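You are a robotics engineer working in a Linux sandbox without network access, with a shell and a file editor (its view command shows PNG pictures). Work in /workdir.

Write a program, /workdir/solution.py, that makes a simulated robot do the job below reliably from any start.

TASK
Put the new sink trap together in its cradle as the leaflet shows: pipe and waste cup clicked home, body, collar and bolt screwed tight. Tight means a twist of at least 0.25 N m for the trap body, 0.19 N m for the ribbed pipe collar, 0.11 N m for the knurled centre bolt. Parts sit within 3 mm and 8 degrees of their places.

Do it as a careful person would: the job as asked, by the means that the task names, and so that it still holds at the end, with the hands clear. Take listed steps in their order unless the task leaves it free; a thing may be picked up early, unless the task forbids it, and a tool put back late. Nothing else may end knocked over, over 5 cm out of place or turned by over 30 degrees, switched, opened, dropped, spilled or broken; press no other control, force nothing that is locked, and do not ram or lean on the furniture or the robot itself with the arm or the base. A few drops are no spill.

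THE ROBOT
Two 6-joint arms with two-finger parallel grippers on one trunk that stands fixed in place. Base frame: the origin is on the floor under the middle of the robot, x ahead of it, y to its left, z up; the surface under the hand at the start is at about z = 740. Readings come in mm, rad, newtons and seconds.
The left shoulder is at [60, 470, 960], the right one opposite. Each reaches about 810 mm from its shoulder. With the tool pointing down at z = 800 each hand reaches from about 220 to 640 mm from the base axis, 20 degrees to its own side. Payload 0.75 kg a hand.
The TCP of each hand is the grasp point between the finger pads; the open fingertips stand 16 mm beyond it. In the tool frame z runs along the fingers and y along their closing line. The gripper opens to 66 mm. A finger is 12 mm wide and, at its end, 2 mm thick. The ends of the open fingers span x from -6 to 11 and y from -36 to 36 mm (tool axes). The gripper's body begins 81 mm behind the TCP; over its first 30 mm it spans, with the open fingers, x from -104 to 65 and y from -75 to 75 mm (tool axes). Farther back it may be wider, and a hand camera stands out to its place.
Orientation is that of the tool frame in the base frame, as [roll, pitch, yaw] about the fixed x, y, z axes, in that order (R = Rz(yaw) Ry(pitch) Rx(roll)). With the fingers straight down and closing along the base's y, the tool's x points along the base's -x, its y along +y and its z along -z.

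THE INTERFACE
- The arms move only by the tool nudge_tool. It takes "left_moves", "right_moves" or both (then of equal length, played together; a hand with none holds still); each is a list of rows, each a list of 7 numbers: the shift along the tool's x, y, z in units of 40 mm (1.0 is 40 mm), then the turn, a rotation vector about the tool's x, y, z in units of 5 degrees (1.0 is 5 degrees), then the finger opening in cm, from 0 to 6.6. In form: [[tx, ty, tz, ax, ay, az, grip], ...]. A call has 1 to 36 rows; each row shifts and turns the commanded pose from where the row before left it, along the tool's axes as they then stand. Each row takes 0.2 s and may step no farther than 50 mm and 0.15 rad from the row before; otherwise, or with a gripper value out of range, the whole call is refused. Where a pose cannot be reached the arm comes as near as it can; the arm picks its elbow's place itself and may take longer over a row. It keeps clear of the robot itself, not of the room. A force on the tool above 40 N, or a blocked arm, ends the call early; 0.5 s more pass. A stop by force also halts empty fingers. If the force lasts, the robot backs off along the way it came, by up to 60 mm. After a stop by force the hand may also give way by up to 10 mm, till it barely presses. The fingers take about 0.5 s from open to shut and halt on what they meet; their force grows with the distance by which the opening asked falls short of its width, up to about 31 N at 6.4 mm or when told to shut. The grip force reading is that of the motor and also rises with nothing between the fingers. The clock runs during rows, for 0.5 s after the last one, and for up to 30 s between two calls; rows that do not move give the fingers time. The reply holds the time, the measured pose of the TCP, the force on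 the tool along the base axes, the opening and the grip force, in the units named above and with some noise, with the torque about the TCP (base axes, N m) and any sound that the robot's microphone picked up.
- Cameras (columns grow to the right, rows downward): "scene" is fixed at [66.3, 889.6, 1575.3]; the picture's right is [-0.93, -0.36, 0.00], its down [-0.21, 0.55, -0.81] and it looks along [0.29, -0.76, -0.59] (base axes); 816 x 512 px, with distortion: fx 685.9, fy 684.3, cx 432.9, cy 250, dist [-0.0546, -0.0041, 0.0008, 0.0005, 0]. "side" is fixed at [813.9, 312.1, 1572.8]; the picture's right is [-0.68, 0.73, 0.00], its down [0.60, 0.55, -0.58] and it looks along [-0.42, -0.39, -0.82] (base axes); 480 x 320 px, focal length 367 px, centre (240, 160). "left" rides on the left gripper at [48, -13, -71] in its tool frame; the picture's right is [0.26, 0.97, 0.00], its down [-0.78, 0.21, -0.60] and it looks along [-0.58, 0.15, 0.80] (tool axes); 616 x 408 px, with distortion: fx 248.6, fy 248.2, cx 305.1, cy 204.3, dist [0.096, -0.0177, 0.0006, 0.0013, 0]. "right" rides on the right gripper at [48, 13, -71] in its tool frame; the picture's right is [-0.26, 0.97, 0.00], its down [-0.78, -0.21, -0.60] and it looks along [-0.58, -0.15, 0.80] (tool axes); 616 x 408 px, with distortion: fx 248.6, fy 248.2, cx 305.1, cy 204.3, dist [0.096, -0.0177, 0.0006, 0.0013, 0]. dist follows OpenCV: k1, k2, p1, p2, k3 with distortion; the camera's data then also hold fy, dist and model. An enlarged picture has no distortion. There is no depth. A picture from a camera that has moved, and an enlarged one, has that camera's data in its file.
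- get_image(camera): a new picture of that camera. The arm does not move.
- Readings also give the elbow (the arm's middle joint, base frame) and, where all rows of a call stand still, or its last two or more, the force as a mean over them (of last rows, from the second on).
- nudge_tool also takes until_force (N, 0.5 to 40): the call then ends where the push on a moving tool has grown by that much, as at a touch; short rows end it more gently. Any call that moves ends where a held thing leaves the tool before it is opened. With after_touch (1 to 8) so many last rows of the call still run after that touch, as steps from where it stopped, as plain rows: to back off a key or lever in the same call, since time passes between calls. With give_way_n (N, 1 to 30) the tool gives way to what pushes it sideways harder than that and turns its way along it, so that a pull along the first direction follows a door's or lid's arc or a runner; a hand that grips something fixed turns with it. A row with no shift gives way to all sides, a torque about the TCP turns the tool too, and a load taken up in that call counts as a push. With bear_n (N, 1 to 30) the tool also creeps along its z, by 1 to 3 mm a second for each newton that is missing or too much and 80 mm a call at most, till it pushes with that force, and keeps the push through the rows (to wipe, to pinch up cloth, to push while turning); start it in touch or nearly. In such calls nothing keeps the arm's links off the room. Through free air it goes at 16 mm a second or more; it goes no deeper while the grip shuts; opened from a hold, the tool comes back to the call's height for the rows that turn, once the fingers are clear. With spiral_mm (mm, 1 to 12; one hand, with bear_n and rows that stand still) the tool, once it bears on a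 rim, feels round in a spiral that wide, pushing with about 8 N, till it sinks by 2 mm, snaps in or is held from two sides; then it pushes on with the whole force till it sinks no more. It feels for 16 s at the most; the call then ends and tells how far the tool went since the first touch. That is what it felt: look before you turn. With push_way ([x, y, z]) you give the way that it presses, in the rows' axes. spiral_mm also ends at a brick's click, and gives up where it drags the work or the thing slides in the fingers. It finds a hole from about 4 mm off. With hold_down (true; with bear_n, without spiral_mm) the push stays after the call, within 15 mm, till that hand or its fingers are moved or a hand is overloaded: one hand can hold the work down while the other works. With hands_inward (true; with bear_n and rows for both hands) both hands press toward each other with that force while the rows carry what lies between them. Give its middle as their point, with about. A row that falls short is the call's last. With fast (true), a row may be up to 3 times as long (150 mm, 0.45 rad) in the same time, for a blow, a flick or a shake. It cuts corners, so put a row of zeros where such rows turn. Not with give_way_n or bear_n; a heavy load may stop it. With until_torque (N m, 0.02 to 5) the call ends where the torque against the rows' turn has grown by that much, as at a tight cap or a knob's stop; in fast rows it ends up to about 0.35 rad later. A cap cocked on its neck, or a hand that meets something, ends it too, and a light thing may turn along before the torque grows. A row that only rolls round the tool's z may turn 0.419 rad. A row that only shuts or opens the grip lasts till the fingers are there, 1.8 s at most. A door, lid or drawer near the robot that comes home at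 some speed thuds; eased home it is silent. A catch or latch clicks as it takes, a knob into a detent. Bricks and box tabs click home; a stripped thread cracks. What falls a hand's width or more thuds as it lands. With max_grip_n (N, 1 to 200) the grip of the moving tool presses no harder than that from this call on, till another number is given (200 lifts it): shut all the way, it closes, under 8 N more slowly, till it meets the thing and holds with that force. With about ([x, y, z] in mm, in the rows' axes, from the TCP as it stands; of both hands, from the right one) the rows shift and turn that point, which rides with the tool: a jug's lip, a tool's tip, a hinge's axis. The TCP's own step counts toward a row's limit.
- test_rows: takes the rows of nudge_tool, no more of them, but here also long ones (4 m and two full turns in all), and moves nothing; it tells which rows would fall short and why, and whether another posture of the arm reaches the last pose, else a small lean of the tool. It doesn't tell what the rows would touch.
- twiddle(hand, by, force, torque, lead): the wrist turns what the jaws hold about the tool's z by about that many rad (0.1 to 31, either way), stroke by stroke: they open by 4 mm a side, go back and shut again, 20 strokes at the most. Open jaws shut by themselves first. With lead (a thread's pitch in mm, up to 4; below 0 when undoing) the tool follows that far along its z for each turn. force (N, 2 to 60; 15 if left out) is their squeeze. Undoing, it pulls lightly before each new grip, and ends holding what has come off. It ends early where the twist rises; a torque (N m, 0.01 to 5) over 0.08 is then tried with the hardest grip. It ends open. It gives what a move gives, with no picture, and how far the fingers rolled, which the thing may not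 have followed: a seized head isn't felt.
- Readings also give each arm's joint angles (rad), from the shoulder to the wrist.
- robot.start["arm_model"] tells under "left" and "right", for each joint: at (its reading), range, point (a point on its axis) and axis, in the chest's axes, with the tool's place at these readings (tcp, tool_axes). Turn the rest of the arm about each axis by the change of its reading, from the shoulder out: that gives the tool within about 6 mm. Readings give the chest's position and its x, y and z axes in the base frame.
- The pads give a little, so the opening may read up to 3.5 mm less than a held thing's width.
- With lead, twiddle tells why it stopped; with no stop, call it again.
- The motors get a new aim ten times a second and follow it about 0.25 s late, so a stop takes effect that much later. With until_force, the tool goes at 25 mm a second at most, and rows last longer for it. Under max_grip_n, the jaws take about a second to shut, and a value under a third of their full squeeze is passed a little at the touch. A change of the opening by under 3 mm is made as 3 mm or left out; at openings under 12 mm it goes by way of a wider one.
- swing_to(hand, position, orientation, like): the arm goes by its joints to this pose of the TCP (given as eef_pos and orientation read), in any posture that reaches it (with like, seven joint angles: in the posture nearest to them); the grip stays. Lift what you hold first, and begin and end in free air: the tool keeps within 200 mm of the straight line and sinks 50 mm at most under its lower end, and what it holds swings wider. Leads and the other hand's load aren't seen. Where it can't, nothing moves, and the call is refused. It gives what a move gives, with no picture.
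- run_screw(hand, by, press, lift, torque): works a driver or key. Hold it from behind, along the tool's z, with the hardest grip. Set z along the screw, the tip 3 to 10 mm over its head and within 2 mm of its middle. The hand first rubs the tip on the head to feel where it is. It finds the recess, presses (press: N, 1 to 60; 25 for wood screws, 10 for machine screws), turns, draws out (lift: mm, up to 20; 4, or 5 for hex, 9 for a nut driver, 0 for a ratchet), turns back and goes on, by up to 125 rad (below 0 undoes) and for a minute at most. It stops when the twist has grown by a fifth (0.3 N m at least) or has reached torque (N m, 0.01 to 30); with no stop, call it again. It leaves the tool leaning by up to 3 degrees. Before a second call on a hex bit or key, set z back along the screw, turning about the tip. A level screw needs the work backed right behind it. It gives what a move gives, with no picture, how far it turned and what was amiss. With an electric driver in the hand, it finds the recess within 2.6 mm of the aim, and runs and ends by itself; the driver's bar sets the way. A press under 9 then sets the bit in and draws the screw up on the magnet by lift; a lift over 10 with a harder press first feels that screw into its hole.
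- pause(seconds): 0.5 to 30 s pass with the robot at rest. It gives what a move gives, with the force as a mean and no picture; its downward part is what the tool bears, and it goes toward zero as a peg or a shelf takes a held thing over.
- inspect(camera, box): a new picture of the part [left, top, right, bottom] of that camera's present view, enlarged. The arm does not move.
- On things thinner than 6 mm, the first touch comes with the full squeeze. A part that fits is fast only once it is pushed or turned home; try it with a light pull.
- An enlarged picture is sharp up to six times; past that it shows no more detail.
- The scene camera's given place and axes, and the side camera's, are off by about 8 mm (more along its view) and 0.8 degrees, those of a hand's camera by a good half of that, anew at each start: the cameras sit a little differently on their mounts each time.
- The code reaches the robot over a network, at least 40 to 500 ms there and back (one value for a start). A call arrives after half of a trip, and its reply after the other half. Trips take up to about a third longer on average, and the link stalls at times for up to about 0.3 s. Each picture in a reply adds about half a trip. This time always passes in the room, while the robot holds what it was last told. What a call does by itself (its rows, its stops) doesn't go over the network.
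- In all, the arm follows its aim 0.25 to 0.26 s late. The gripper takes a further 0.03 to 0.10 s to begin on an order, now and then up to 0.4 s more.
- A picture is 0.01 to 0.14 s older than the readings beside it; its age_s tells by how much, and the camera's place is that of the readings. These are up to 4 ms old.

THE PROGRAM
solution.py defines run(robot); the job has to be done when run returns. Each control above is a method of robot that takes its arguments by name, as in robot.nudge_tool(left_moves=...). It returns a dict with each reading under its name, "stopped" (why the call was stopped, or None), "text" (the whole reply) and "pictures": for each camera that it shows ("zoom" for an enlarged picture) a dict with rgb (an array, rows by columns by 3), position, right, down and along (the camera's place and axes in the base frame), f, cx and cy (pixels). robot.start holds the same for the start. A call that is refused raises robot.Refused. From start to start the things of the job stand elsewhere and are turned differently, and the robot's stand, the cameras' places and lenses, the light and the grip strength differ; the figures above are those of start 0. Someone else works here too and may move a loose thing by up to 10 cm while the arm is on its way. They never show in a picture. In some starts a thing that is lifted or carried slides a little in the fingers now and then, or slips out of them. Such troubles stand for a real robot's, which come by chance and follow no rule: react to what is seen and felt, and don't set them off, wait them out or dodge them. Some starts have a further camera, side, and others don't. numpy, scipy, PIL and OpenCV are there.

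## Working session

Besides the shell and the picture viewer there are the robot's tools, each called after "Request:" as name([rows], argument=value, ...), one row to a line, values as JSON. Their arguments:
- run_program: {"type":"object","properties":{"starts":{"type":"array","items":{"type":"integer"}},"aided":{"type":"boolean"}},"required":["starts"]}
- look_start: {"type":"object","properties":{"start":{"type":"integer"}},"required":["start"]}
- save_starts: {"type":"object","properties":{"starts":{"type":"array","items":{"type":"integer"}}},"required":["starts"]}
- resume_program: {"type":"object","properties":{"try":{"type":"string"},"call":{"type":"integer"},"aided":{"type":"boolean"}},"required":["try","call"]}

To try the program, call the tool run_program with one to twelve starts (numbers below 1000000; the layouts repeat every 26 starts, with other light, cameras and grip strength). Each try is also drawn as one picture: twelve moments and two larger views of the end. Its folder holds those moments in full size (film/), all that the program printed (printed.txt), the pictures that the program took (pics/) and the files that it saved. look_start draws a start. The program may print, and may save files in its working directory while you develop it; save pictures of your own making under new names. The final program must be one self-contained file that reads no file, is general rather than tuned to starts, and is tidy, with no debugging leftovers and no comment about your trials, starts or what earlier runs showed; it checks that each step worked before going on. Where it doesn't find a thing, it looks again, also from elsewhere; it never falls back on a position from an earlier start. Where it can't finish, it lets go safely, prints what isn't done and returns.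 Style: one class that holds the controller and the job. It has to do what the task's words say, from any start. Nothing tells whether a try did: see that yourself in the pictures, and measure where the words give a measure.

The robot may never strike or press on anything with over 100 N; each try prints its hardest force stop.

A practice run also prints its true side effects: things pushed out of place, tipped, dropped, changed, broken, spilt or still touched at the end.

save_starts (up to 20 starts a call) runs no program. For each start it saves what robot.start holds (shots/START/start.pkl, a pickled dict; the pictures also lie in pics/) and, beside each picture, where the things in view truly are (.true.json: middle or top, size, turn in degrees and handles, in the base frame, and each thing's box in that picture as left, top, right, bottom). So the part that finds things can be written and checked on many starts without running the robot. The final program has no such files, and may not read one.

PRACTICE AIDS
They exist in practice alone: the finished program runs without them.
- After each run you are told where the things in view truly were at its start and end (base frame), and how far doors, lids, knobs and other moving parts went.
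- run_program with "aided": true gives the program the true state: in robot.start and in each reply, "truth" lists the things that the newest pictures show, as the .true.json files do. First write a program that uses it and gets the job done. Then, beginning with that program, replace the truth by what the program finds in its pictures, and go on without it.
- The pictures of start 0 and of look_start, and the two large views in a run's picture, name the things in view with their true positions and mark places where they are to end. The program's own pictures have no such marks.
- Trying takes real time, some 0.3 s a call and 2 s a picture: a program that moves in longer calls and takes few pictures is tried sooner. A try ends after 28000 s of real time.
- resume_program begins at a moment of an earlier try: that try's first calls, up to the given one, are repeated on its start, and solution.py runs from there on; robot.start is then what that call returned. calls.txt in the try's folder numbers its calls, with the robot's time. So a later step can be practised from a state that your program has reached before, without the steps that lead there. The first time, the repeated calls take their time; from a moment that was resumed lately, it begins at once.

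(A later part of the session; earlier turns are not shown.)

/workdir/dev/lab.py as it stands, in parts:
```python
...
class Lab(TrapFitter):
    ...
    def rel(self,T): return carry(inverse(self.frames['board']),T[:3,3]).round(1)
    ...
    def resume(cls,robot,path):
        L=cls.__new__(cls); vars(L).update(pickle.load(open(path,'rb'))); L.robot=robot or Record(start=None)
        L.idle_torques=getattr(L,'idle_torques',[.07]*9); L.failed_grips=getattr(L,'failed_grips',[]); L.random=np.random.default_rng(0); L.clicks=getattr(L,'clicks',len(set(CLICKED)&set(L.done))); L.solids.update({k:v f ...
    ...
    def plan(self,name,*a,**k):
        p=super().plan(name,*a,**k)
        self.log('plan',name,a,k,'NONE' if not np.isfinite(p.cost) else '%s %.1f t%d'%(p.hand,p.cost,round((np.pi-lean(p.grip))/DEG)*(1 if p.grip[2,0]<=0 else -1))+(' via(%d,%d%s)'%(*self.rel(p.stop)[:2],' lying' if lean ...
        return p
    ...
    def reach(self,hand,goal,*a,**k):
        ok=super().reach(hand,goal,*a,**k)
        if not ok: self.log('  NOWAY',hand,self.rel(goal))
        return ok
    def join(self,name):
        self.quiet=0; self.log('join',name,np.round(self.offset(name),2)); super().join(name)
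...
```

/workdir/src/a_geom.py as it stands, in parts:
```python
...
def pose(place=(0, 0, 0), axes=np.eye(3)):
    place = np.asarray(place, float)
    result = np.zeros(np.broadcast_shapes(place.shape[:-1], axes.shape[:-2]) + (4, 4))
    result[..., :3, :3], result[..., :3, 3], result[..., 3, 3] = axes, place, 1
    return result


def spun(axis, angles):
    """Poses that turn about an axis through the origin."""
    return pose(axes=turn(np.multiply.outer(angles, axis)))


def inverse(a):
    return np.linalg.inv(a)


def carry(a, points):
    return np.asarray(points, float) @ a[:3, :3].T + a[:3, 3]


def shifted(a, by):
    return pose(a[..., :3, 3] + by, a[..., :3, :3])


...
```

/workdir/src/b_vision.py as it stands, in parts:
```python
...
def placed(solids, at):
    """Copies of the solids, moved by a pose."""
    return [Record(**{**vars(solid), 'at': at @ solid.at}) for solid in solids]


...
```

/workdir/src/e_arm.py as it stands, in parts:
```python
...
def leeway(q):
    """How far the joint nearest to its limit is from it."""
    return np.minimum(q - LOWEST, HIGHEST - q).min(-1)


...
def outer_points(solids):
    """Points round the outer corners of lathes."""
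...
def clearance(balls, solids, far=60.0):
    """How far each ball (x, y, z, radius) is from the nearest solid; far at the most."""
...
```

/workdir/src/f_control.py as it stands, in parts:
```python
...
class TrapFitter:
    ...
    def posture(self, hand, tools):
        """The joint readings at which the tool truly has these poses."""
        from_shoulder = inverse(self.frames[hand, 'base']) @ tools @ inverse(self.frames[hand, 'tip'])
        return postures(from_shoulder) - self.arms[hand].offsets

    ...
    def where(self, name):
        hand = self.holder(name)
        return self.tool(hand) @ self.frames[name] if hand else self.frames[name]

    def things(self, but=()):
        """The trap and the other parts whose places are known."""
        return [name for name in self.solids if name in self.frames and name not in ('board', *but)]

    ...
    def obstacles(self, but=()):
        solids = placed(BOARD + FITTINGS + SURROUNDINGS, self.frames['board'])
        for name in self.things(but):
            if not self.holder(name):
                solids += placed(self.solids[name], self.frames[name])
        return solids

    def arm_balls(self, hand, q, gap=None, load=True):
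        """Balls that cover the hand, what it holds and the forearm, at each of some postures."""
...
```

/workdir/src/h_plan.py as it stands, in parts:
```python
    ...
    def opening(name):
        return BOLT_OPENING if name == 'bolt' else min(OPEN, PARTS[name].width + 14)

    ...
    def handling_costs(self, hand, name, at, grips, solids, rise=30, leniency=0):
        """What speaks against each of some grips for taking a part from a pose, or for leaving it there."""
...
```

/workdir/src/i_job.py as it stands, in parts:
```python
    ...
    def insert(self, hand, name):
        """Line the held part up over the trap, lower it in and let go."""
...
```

View /tmp/s.jpg

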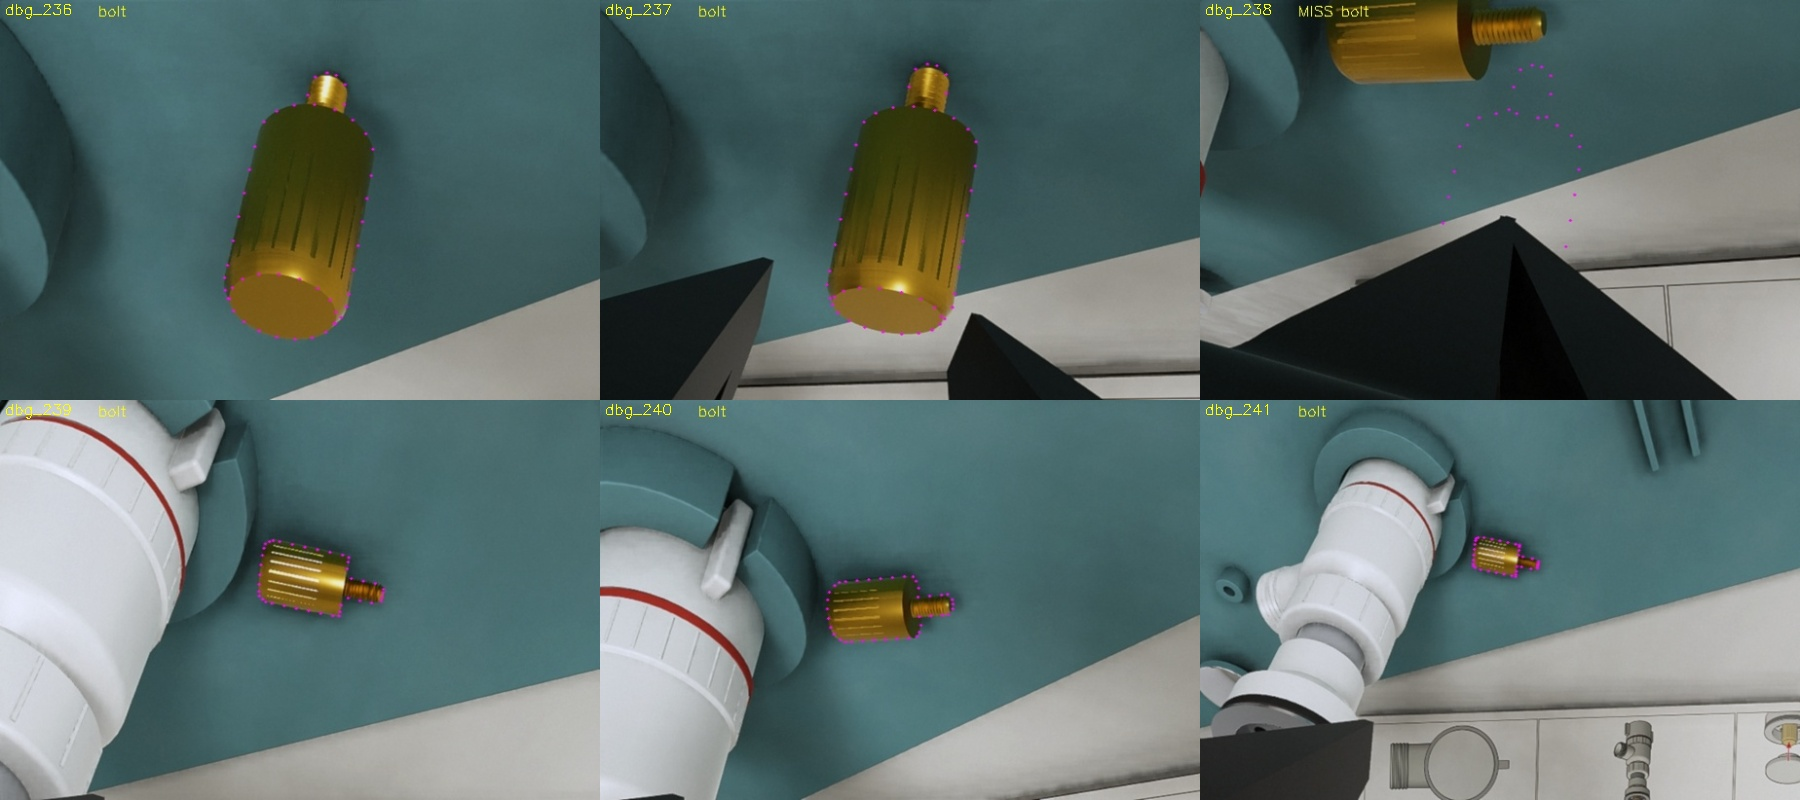

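```bash
cd /workdir/dev; cat t_fake.py | head -40; ls ../runs/077_start193/*bolt*.pkl | head -4; cat > /tmp/t.py <<'E'
import sys; sys.path.insert(0,'/workdir/dev')
from lab import *
L=Lab.resume(None,'/workdir/runs/077_start193/at_0657_bolt.pkl'); name='bolt'
grips,kinds=L.grips(name); now=L.obstacles([name]); at=L.where(name)
for hand in HANDS:
    t=L.handling_costs(hand,name,at,grips,now); print(hand,np.isfinite(t).sum(),t.min())
    tools=at@grips; ok=tools[...,2,2]<-.25; q=L.posture(hand,tools); reach=(leeway(q)>0)&ok; print(' down',ok.sum(),'reach',reach.sum())
    balls=L.arm_balls(hand,q[reach],L.opening(name),load=False); gaps=clearance(balls,now+placed(SHAPES[name],at),26.)-.2*balls[...,3]
    idx=np.argwhere(reach); o=np.argsort(-gaps.min(1))[:6]
    for k in o: print('  ',round(TILTS[idx[k][0]//2]/DEG),idx[k][0]%2,tools[tuple(idx[k])][:3,2].round(2),'gap %.1f'%gaps[k].min(),'ball',gaps[k].argmin(),L.rel(pose(balls[k,gaps[k].argmin(),:3])),balls[k,gaps[k].argmin(),3])
E
python /tmp/t.py
```

```text
import sys; sys.path.insert(0,'/workdir/dev')
from fake import *
import io,contextlib
class R: 
    class Refused(Exception): pass
for s in map(int,sys.argv[1:]):
    r=R(); r.start=pickle.load(open(f'/workdir/shots/{s}/start.pkl','rb')); t0=time.process_time()
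    L=Fake(r); lay=layout(s)
    def fb():
        b=lay['trap']; yaw=(lay['board']['yaw']+90)*DEG
        L.assume('board',pose((*b['centre'][:2],750),turn(yaw*Z)),freedom(1,0)); L.assume('trap',L.frames['board'],freedom(1,0))
    def sv(names):
        for n in names:
            t=lay[n]; A=turn(t['yaw']*DEG*Z)@turn(t['tilt']*DEG*Y) 
            if n=='body' and t['tilt']>30: A=turn(t['yaw']*DEG*Z)@turn(t['tilt']*DEG*X)
            mid=SHAPES[n][0].middle+(14.5*X if n=='body' else 0)
            L.assume(n,pose(np.array(t['centre'])-A@mid,A),freedom(1,1))
            L.frames[n][2,3]+=t['foot_top_z'][0]-L.corners(n)[:,2].min()
    L.find_board=fb; L.survey=sv; L.find=lambda n:None
    buf=io.StringIO()
    with contextlib.redirect_stdout(buf): L.work()
    ls=buf.getvalue().split('\n'); open(f'/tmp/fake_{s}.txt','w').write(buf.getvalue())
    print(s,'cpu%d'%(time.process_time()-t0),' | '.join(l[11:].replace(' (False,) {}','').replace('plan ','') if l[:4].strip().isdigit() else l for l in ls if ('ASIDE' in l or 'NOWAY' in l or ('plan' in l and '(False,) {}' in l and ('via' in l or 'NONE' in l or float(l.split()[-2])>8)) or (l and not l[:4].strip().isdigit())))[:600],flush=True)
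../runs/077_start193/at_0639_bolt.pkl
../runs/077_start193/at_0651_bolt_recover.pkl
../runs/077_start193/at_0657_bolt.pkl
../runs/077_start193/at_0657_bolt_recover.pkl
left 0 inf
 down 1096 reach 161
   -110 1 [ 0.21 -0.55 -0.81] gap -1.2 ball 0 [35.5 43.4  0. ] 1.0
   120 1 [ 0.1  -0.66 -0.74] gap -1.4 ball 3 [35.5 43.2 -0.2] 1.0
   -120 1 [ 0.1  -0.66 -0.74] gap -1.4 ball 0 [35.5 43.2 -0.2] 1.0
   110 1 [ 0.21 -0.55 -0.81] gap -2.7 ball 50 [-39.4  46.7 144.6] 33.0
   110 1 [ 0.3  -0.6  -0.74] gap -2.7 ball 3 [36.5 42.8 -1.5] 1.0
   -110 1 [ 0.3  -0.6  -0.74] gap -2.7 ball 0 [36.5 42.8 -1.5] 1.0
right 0 inf
 down 1096 reach 205
   -20 0 [ 0.64  0.7  -0.31] gap -19.7 ball 46 [-40.1 -57.7  52.4] 31.0
   -20 1 [ 0.6   0.73 -0.33] gap -19.8 ball 44 [-15.3 -51.8 -11.8] 15.0
   -20 1 [ 0.49  0.79 -0.36] gap -20.2 ball 44 [-22.  -47.6  -7.8] 15.0
   -20 1 [ 0.64  0.7  -0.31] gap -20.4 ball 44 [-12.8 -53.3 -12.4] 15.0
   -20 0 [ 0.42  0.84 -0.34] gap -20.7 ball 44 [-22.  -40.3  -2.7] 15.0
   -20 1 [ 0.42  0.84 -0.34] gap -21.6 ball 44 [-25.5 -45.4  -3.6] 15.0
```

```bash
cd /workdir/dev; cat > t_drop.py <<'E'
from lab import *
names=sys.argv[1].split(','); N=int(sys.argv[2]); rng=np.random.default_rng(1)
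runs=['074_start171','077_start174','077_start177','077_start181']
def sample(L,name):
    solid=SHAPES[name][0]; others=[s for o in L.things(but=[name]) for s in placed(L.solids[o],L.where(o))]+placed(FITTINGS,L.frames['board'])
    while True:
        kinds={'bolt':[90,90,90,180],'pipe':[90],'body':[90,0],'cup':[90,0,180],'collar':[0,180,90],'flange':[0,180],'stopper':[0,180]}.get(name,[0])
        tilt=rng.choice(kinds); A=spun(Z,rng.uniform(0,7))@spun(X,tilt*DEG); A=A@pose(-solid.middle)
        pts=carry(A,outer_points(SHAPES[name])); r=rng.uniform(50,130); a=rng.uniform(0,7)
        at=shifted(A,np.r_[carry(L.frames['board'],(r*np.cos(a),r*np.sin(a),0))[:2],BOARD_Z-pts[:,2].min()])
        P=carry(at,outer_points(SHAPES[name]))
        if clearance(np.c_[P,np.zeros(len(P))],others).min()>1 and carry(inverse(L.frames['board']),P)[:,0].max()<125: return at,tilt,r,a
for name in names:
    res=[]; t0=time.time()
    for run in runs:
        L=Lab.resume(None,sorted(glob.glob(f'/workdir/runs/{run}/at_*_{name}.pkl'))[0]); L.log=lambda *a:None; L.failed_grips=[]
        for k in range(N):
            at,tilt,r,a=sample(L,name); L.frames[name]=at
            take=min(L.handling_costs(h,name,at,L.grips(name)[0],L.obstacles([name])).min() for h in HANDS)
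            c=L.plan(name).cost if np.isfinite(take) else np.inf
            res.append((tilt,r,(a/DEG)%360,take,c))
    R=np.array(res); print(name,'%.0fs'%(time.time()-t0),' '.join('T%d: n%d notake %d noplan %d;'%(t,(R[:,0]==t).sum(),np.isinf(R[R[:,0]==t,3]).sum(),np.isinf(R[R[:,0]==t,4]).sum()) for t in np.unique(R[:,0])))
    print('   ',' '.join('T%d r%d a%d%s'%(*x[:3],'' if np.isinf(x[3]) else '*') for x in R if np.isinf(x[4]))[:420],flush=True)
E
(timeout 560 python t_drop.py bolt,flange,gasket,seal,pipe 8 > /tmp/a.txt 2>&1 &) ; timeout 560 python t_drop.py stopper,cup,collar,washer,body 8; sleep 5; cat /tmp/a.txt
```

```text
stopper 293s T0: n13 notake 0 noplan 0; T180: n19 notake 0 noplan 19;
    T180 r83 a331* T180 r91 a46* T180 r92 a184* T180 r101 a341* T180 r110 a59* T180 r112 a76* T180 r121 a169* T180 r111 a84* T180 r116 a65* T180 r75 a277* T180 r102 a172* T180 r105 a51* T180 r117 a291* T180 r110 a239* T180 r105 a200* T180 r105 a209* T180 r81 a17* T180 r110 a144* T180 r89 a29*
cup 196s T0: n16 notake 1 noplan 1; T90: n6 notake 0 noplan 0; T180: n10 notake 1 noplan 10;
    T180 r95 a63* T180 r97 a104* T180 r100 a247* T0 r77 a302 T180 r80 a224* T180 r96 a26* T180 r79 a23 T180 r100 a78* T180 r91 a192* T180 r91 a121* T180 r100 a152*
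bolt 303s T90: n22 notake 5 noplan 5; T180: n10 notake 10 noplan 10;
    T90 r61 a20 T90 r83 a331 T90 r76 a316 T180 r92 a184 T180 r101 a341 T180 r65 a32 T90 r114 a26 T180 r121 a169 T180 r111 a84 T180 r116 a65 T180 r102 a172 T90 r70 a29 T180 r105 a51 T180 r110 a239 T180 r105 a200
flange 27s T0: n13 notake 1 noplan 1; T180: n19 notake 19 noplan 19;
    T180 r105 a209 T180 r81 a17 T180 r110 a144 T180 r89 a29 T180 r109 a177 T0 r81 a317 T180 r108 a241 T180 r112 a100 T180 r93 a310 T180 r95 a63 T180 r97 a104 T180 r100 a247 T180 r127 a183 T180 r80 a224 T180 r96 a26 T180 r79 a23 T180 r100 a78 T180 r91 a192 T180 r91 a121 T180 r100 a152
gasket 65s T0: n32 notake 0 noplan 0;
    
seal 122s T0: n32 notake 0 noplan 0;
    
```

```bash
cd /workdir && cat /tmp/a.txt | tail -2; rm -rf /tmp/src_before_spare; cp -r src /tmp/src_before_spare; grep -n "\.grips(\|\.width\|self\.stops(\|\.take(\|close_on(" src/*.py | cut -c1-150; grep -n "def take\|def close_on\|def plan\|def put_down" dev/*.py | cut -c1-120; sed -n 52,70p src/e_arm.py; grep -n "def tool_axes" -A8 src/*.py
```

```text
seal 122s T0: n32 notake 0 noplan 0;
    
src/h_plan.py:22:        return BOLT_OPENING if name == 'bolt' else min(OPEN, PARTS[name].width + 14)
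src/h_plan.py:56:                                                  (tools, PARTS[name].width, solids, -0.5, 0.3),
src/h_plan.py:57:                                                  (shifted(tools, rise * Z), PARTS[name].width, solids, 0, 0.3),
src/h_plan.py:90:        grips, kinds = self.grips(name)
src/h_plan.py:107:            stops = self.stops(name)
src/h_plan.py:131:        grips = self.grips(name)[0][np.flatnonzero((TILTS >= 0) & (TILTS < 1.1)) * 2]
src/i_job.py:25:    def close_on(self, hand, name):
src/i_job.py:27:        width = PARTS[name].width
src/i_job.py:69:        self.close_on(hand, name)
src/i_job.py:92:            at = min(self.stops(name), key=lambda stop: self.placing(hand, name, stop).cost, default=None)
src/i_job.py:129:            self.take(plan.hand, name, plan.grip)
src/i_job.py:192:        self.close_on(hand, 'cup')
src/i_job.py:344:            self.close_on(hand, name)
src/i_job.py:366:        self.close_on(hand, name)
src/i_job.py:408:        if arm.held and arm.gap < max(PARTS[arm.held].width - 8, 1):
src/i_job.py:427:        for stop in sorted(self.stops(name), key=lambda stop: self.placing(hand, name, stop).cost)[:3]:
dev/fake.py:15:    def close_on(self,hand,name): self.arms[hand].gap=PARTS[name].width; self.arms[hand].opening=0
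dev/lab.py:21:    def take_in(self,reply):
dev/lab.py:40:    def close_on(self,hand,name):
dev/lab.py:47:    def plan(self,name,*a,**k):
    load = (7.6 * elbow + 8.3 * wrist + 3.75 * tool) / 1000
    sag, friction = np.zeros_like(q), np.ones_like(q) * (2.7, 8.0, 6.5, 2.5, 2.7, 2.5)
    sag[..., 1], sag[..., 2] = -5.5 - 2.85 * load, -6
    friction[..., 1] += 1.6 * load
    return (sag + friction * sides) / 1000


def tool_axes(azimuth, tilt):
    """The tool pointing down, tilted toward an azimuth, with its camera on the lower side."""
    return spun(Z, azimuth) @ spun(Y, np.pi - np.asarray(tilt))


PARKED = {hand: pose((280, side * 400, 1030)) @ tool_axes(0, 0.1) for hand, side in zip(HANDS, (1, -1))}


def hand_balls(hand, gap):
    """Balls (x, y, z, radius) that cover the hand, in the tool's frame; the fingers come first."""
    balls = []
    for z, radius in ((15, 1), (10, 1.6), (3, 2.6), (-6, 3.8), (-18, 5.5), (-32, 8), (-50, 10), (-68, 10)):
src/e_arm.py:59:def tool_axes(azimuth, tilt):
src/e_arm.py-60-    """The tool pointing down, tilted toward an azimuth, with its camera on the lower side."""
src/e_arm.py-61-    return spun(Z, azimuth) @ spun(Y, np.pi - np.asarray(tilt))
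src/e_arm.py-62-
src/e_arm.py-63-
src/e_arm.py-64-PARKED = {hand: pose((280, side * 400, 1030)) @ tool_axes(0, 0.1) for hand, side in zip(HANDS, (1, -1))}
src/e_arm.py-65-
src/e_arm.py-66-
src/e_arm.py-67-def hand_balls(hand, gap):
```

```bash
cd /workdir && wc -l src/*.py && diff -r src /tmp/src_before_spare && echo same; cat src/h_plan.py
```

```text
   104 src/a_geom.py
   248 src/b_vision.py
   186 src/c_fit.py
   111 src/d_parts.py
   130 src/e_arm.py
   476 src/f_control.py
   169 src/g_job.py
   141 src/h_plan.py
   489 src/i_job.py
  2054 total
same

    # -------- planning

    @staticmethod
    def grips(name):
        """Poses of the tool that hold a part, in its frame, by kind and azimuth, and what speaks against each kind."""
        part = PARTS[name]
        if name in BY_THE_WALL:
            radius = SHAPES[name][0].corners[:, 0].mean()
            kinds = [(pose((0, side * radius, part.height + rise)) @ tool_axes(0, tilt) @ pose((-8, 0, -part.depth)),
                      2 * rise + 2 * tilt ** 2)
                     for side in (1, -1) for rise in (0, 1.3) for tilt in TILTS[(TILTS >= 0) & (TILTS < 1)]]
        else:
            kinds = [(pose(part.height * Z) @ tool_axes(0, tilt) @ pose(offset), cost + 0.5 * tilt ** 2)
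                     for tilt in TILTS
                     for offset, cost in (((-3, 0, -part.depth), 0), ((-3 - 3 * np.sign(tilt), 0, -14.5), 3))]
        poses, costs = map(np.array, zip(*kinds))
        return spun(Z, AZIMUTHS) @ poses[:, None], costs[:, None]

    @staticmethod
    def opening(name):
        return BOLT_OPENING if name == 'bolt' else min(OPEN, PARTS[name].width + 14)

    @staticmethod
    def stand_off(tools, share=1.0):
        """Where the tool waits and looks before it closes in."""
        return shifted(tools, 45 * share * unit(Z - tools[..., :3, 2]))

    @staticmethod
    def backed(tools, by):
        return tools @ pose(-by * Z)

    def on_axis(self, name, height):
        """A part's pose on the trap's axis, with its foot at a height; the body is turned as its thread begins."""
        trap = self.frames['trap']
        yaw = heading(self.frames['board'][:3, 0]) + (SPOUT - BODY_TURN) * (name == 'body')
        return pose(carry(trap, height * Z), turn(swing(Z, trap[:3, 2])) @ turn(yaw * Z))

    def drop_off(self, name):
        """The pose in which a part is let go at the trap, and from how far above that it comes straight down."""
        part = PARTS[name]
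        return self.on_axis(name, part.drop + 1.5), part.entry - part.drop + 20

    def trap_before(self, name):
        """The trap as it will stand when it is a part's turn."""
        solids = placed(BOWL, self.frames['trap'])
        for earlier in parts_before(name):
            solids += placed(SHAPES[earlier], self.on_axis(earlier, PARTS[earlier].seat))
        return solids

    def handling_costs(self, hand, name, at, grips, solids, rise=30, leniency=0):
        """What speaks against each of some grips for taking a part from a pose, or for leaving it there."""
        tools, own = at @ grips, placed(SHAPES[name], at)
        costs = np.where(tools[..., 2, 2] < -0.25, 0.0, np.inf)
        for poses, gap, things, least, weight in ((tools, self.opening(name), solids + own, 0.5, 0.5),
                                                  (tools, PARTS[name].width, solids, -0.5, 0.3),
                                                  (shifted(tools, rise * Z), PARTS[name].width, solids, 0, 0.3),
                                                  (self.stand_off(tools), self.opening(name), solids + own, 2, 0.2)):
            left = np.isfinite(costs)
            costs[left] += weight * self.awkwardness(hand, poses[left], gap, things, least - leniency)
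        return costs

    def fitting_costs(self, hand, name, grips, solids):
        at, rise = self.drop_off(name)
        return 1.5 * self.handling_costs(hand, name, at, grips, solids, rise)

    def stops(self, name):
        """Poses in which a part could be set down on the board, away from the other things."""
        board, now = self.frames['board'], self.where(name)
        local = np.stack(np.meshgrid(np.arange(-165, 70, 15), np.arange(-315, 316, 15), 0), -1).reshape(-1, 3)
        local = local[(local[:, 0] < -100) | (np.abs(local[:, 1]) > 170 + 0.7 * local[:, 0])]
        places = carry(board, local)
        things = [solid for other in self.things(but=[name]) for solid in placed(self.solids[other], self.where(other))]
        spare = clearance(np.c_[places + 8 * Z, np.zeros(len(places))], things + placed(FITTINGS, board), 95.0)
        spots = []
        for k in np.argsort(0.04 * norm(local) - spare):
            if spare[k] > SHAPES[name][0].radius + 15 and all(norm(places[k] - spot) > 110 for spot in spots):
                spots.append(places[k])
        yaws = spun(Z, AZIMUTHS[::6])
        stops = [shifted(axes, spot) for spot in spots[:6] for axes in (yaws if name == 'body' else yaws[:1])]
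        if lean(now) > (20 if self.holder(name) else 50) * DEG:
            middle = carry(now, SHAPES[name][0].middle)
            lying = shifted(now, -np.r_[middle[:2], self.corners(name)[:, 2].min()])
            stops += [shifted(axes @ lying, spot) for spot in spots[:4] for axes in yaws]
        return stops

    def plan(self, name, aside=False, ignored=(), ahead=False):
        """The best hand and grip to take a part with, now or ahead at its turn, and the pose in which to set it down
        first, if that is needed to get it to the trap or is asked for."""
        grips, kinds = self.grips(name)
        later = self.obstacles(['trap', name, *ignored]) + self.trap_before(name)
        now = later if ahead else self.obstacles([name, *ignored])

        def either_way(costs):
            return costs if name == 'body' else costs.min(-1, keepdims=True)

        def carrying(first, second):
            return kinds + first + either_way(second)

        taking = np.array([self.handling_costs(hand, name, self.where(name), grips, now) for hand in HANDS])
        for hand, way in (entry[1:] for entry in self.failed_grips if entry[0] == name):
            taking[HANDS.index(hand)] += 2 * np.exp(-(norm(grips[..., :3, 2] - way) / 0.3) ** 2)
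        at_the_trap = self.trap_before(name) if aside else later
        fitting = np.array([self.fitting_costs(hand, name, grips, at_the_trap) for hand in HANDS])
        options = [(carrying(taking, fitting) + (np.inf if aside else 0), None)]
        if options[0][0].min() > 2 * DETOUR and np.isfinite(taking).any():
            stops = self.stops(name)
            there = [np.array([self.handling_costs(hand, name, stop, grips, later) for hand in HANDS])
                     for stop in stops]
            onward = [carrying(costs, fitting).min() for costs in there]
            for stop, costs, direct in zip(stops, there, onward):
                indirect = [carrying(costs, other).min() + DETOUR + rest for other, rest in zip(there, onward)]
                options.append((carrying(taking, costs) + DETOUR + min(direct, *indirect), stop))
        costs, stop = min(options, key=lambda option: option[0].min())
        side, *index = np.unravel_index(costs.argmin(), costs.shape)
        return Record(cost=costs.min(), hand=HANDS[side], grip=grips[tuple(index)], stop=stop)

    def cup_holds(self, hand):
        """Poses from which a hand can keep the cup steady, each with what speaks against it and the room it takes."""
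        axes = spun(Z, AZIMUTHS[::2]) @ tool_axes(0, np.array([70, 82, 94])[:, None] * DEG)
        holds = axes.reshape(-1, 4, 4) @ pose((-3, 0, -8))
        tools = self.on_axis(None, STEADYING) @ holds
        costs = sum(self.awkwardness(hand, self.backed(tools, by), OPEN, self.obstacles(), 0) for by in (0, 55)) / 4
        return [Record(pose=holds[k], cost=costs[k], solids=self.arm_solids(hand, self.posture(hand, tools[k]), OPEN))
                for k in np.argsort(costs)[:24] if np.isfinite(costs[k])]

    def sweep(self, hand, name, hold=None):
        """The grips, in their order, with which a hand best turns or presses a part on the trap's axis, perhaps while
        the other has a hold on the cup."""
        part, best = PARTS[name], Record(cost=np.inf, hand=hand, hold=hold)
        grips = self.grips(name)[0][np.flatnonzero((TILTS >= 0) & (TILTS < 1.1)) * 2]
        grips = shifted(grips, BOLT_RISE * (name == 'bolt') * Z)
        solids = self.obstacles([name]) + (hold.solids if hold else [])
        costs = self.handling_costs(hand, name, self.on_axis(None, part.seat), grips, solids, part.rest - part.seat)
        for count in range(4, 9 if hold else 15) if part.pitch else (1,):
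            worst = np.max([np.roll(costs, -k, 1) for k in range(count)], 0) - 3 * np.log(count)
            worst += hold.cost if hold else 0
            kind, first = np.unravel_index(worst.argmin(), worst.shape)
            if worst.min() < best.cost:
                best.cost, best.grips = worst.min(), grips[kind, (first + np.arange(count)[::-1]) % len(AZIMUTHS)]
        return best
```

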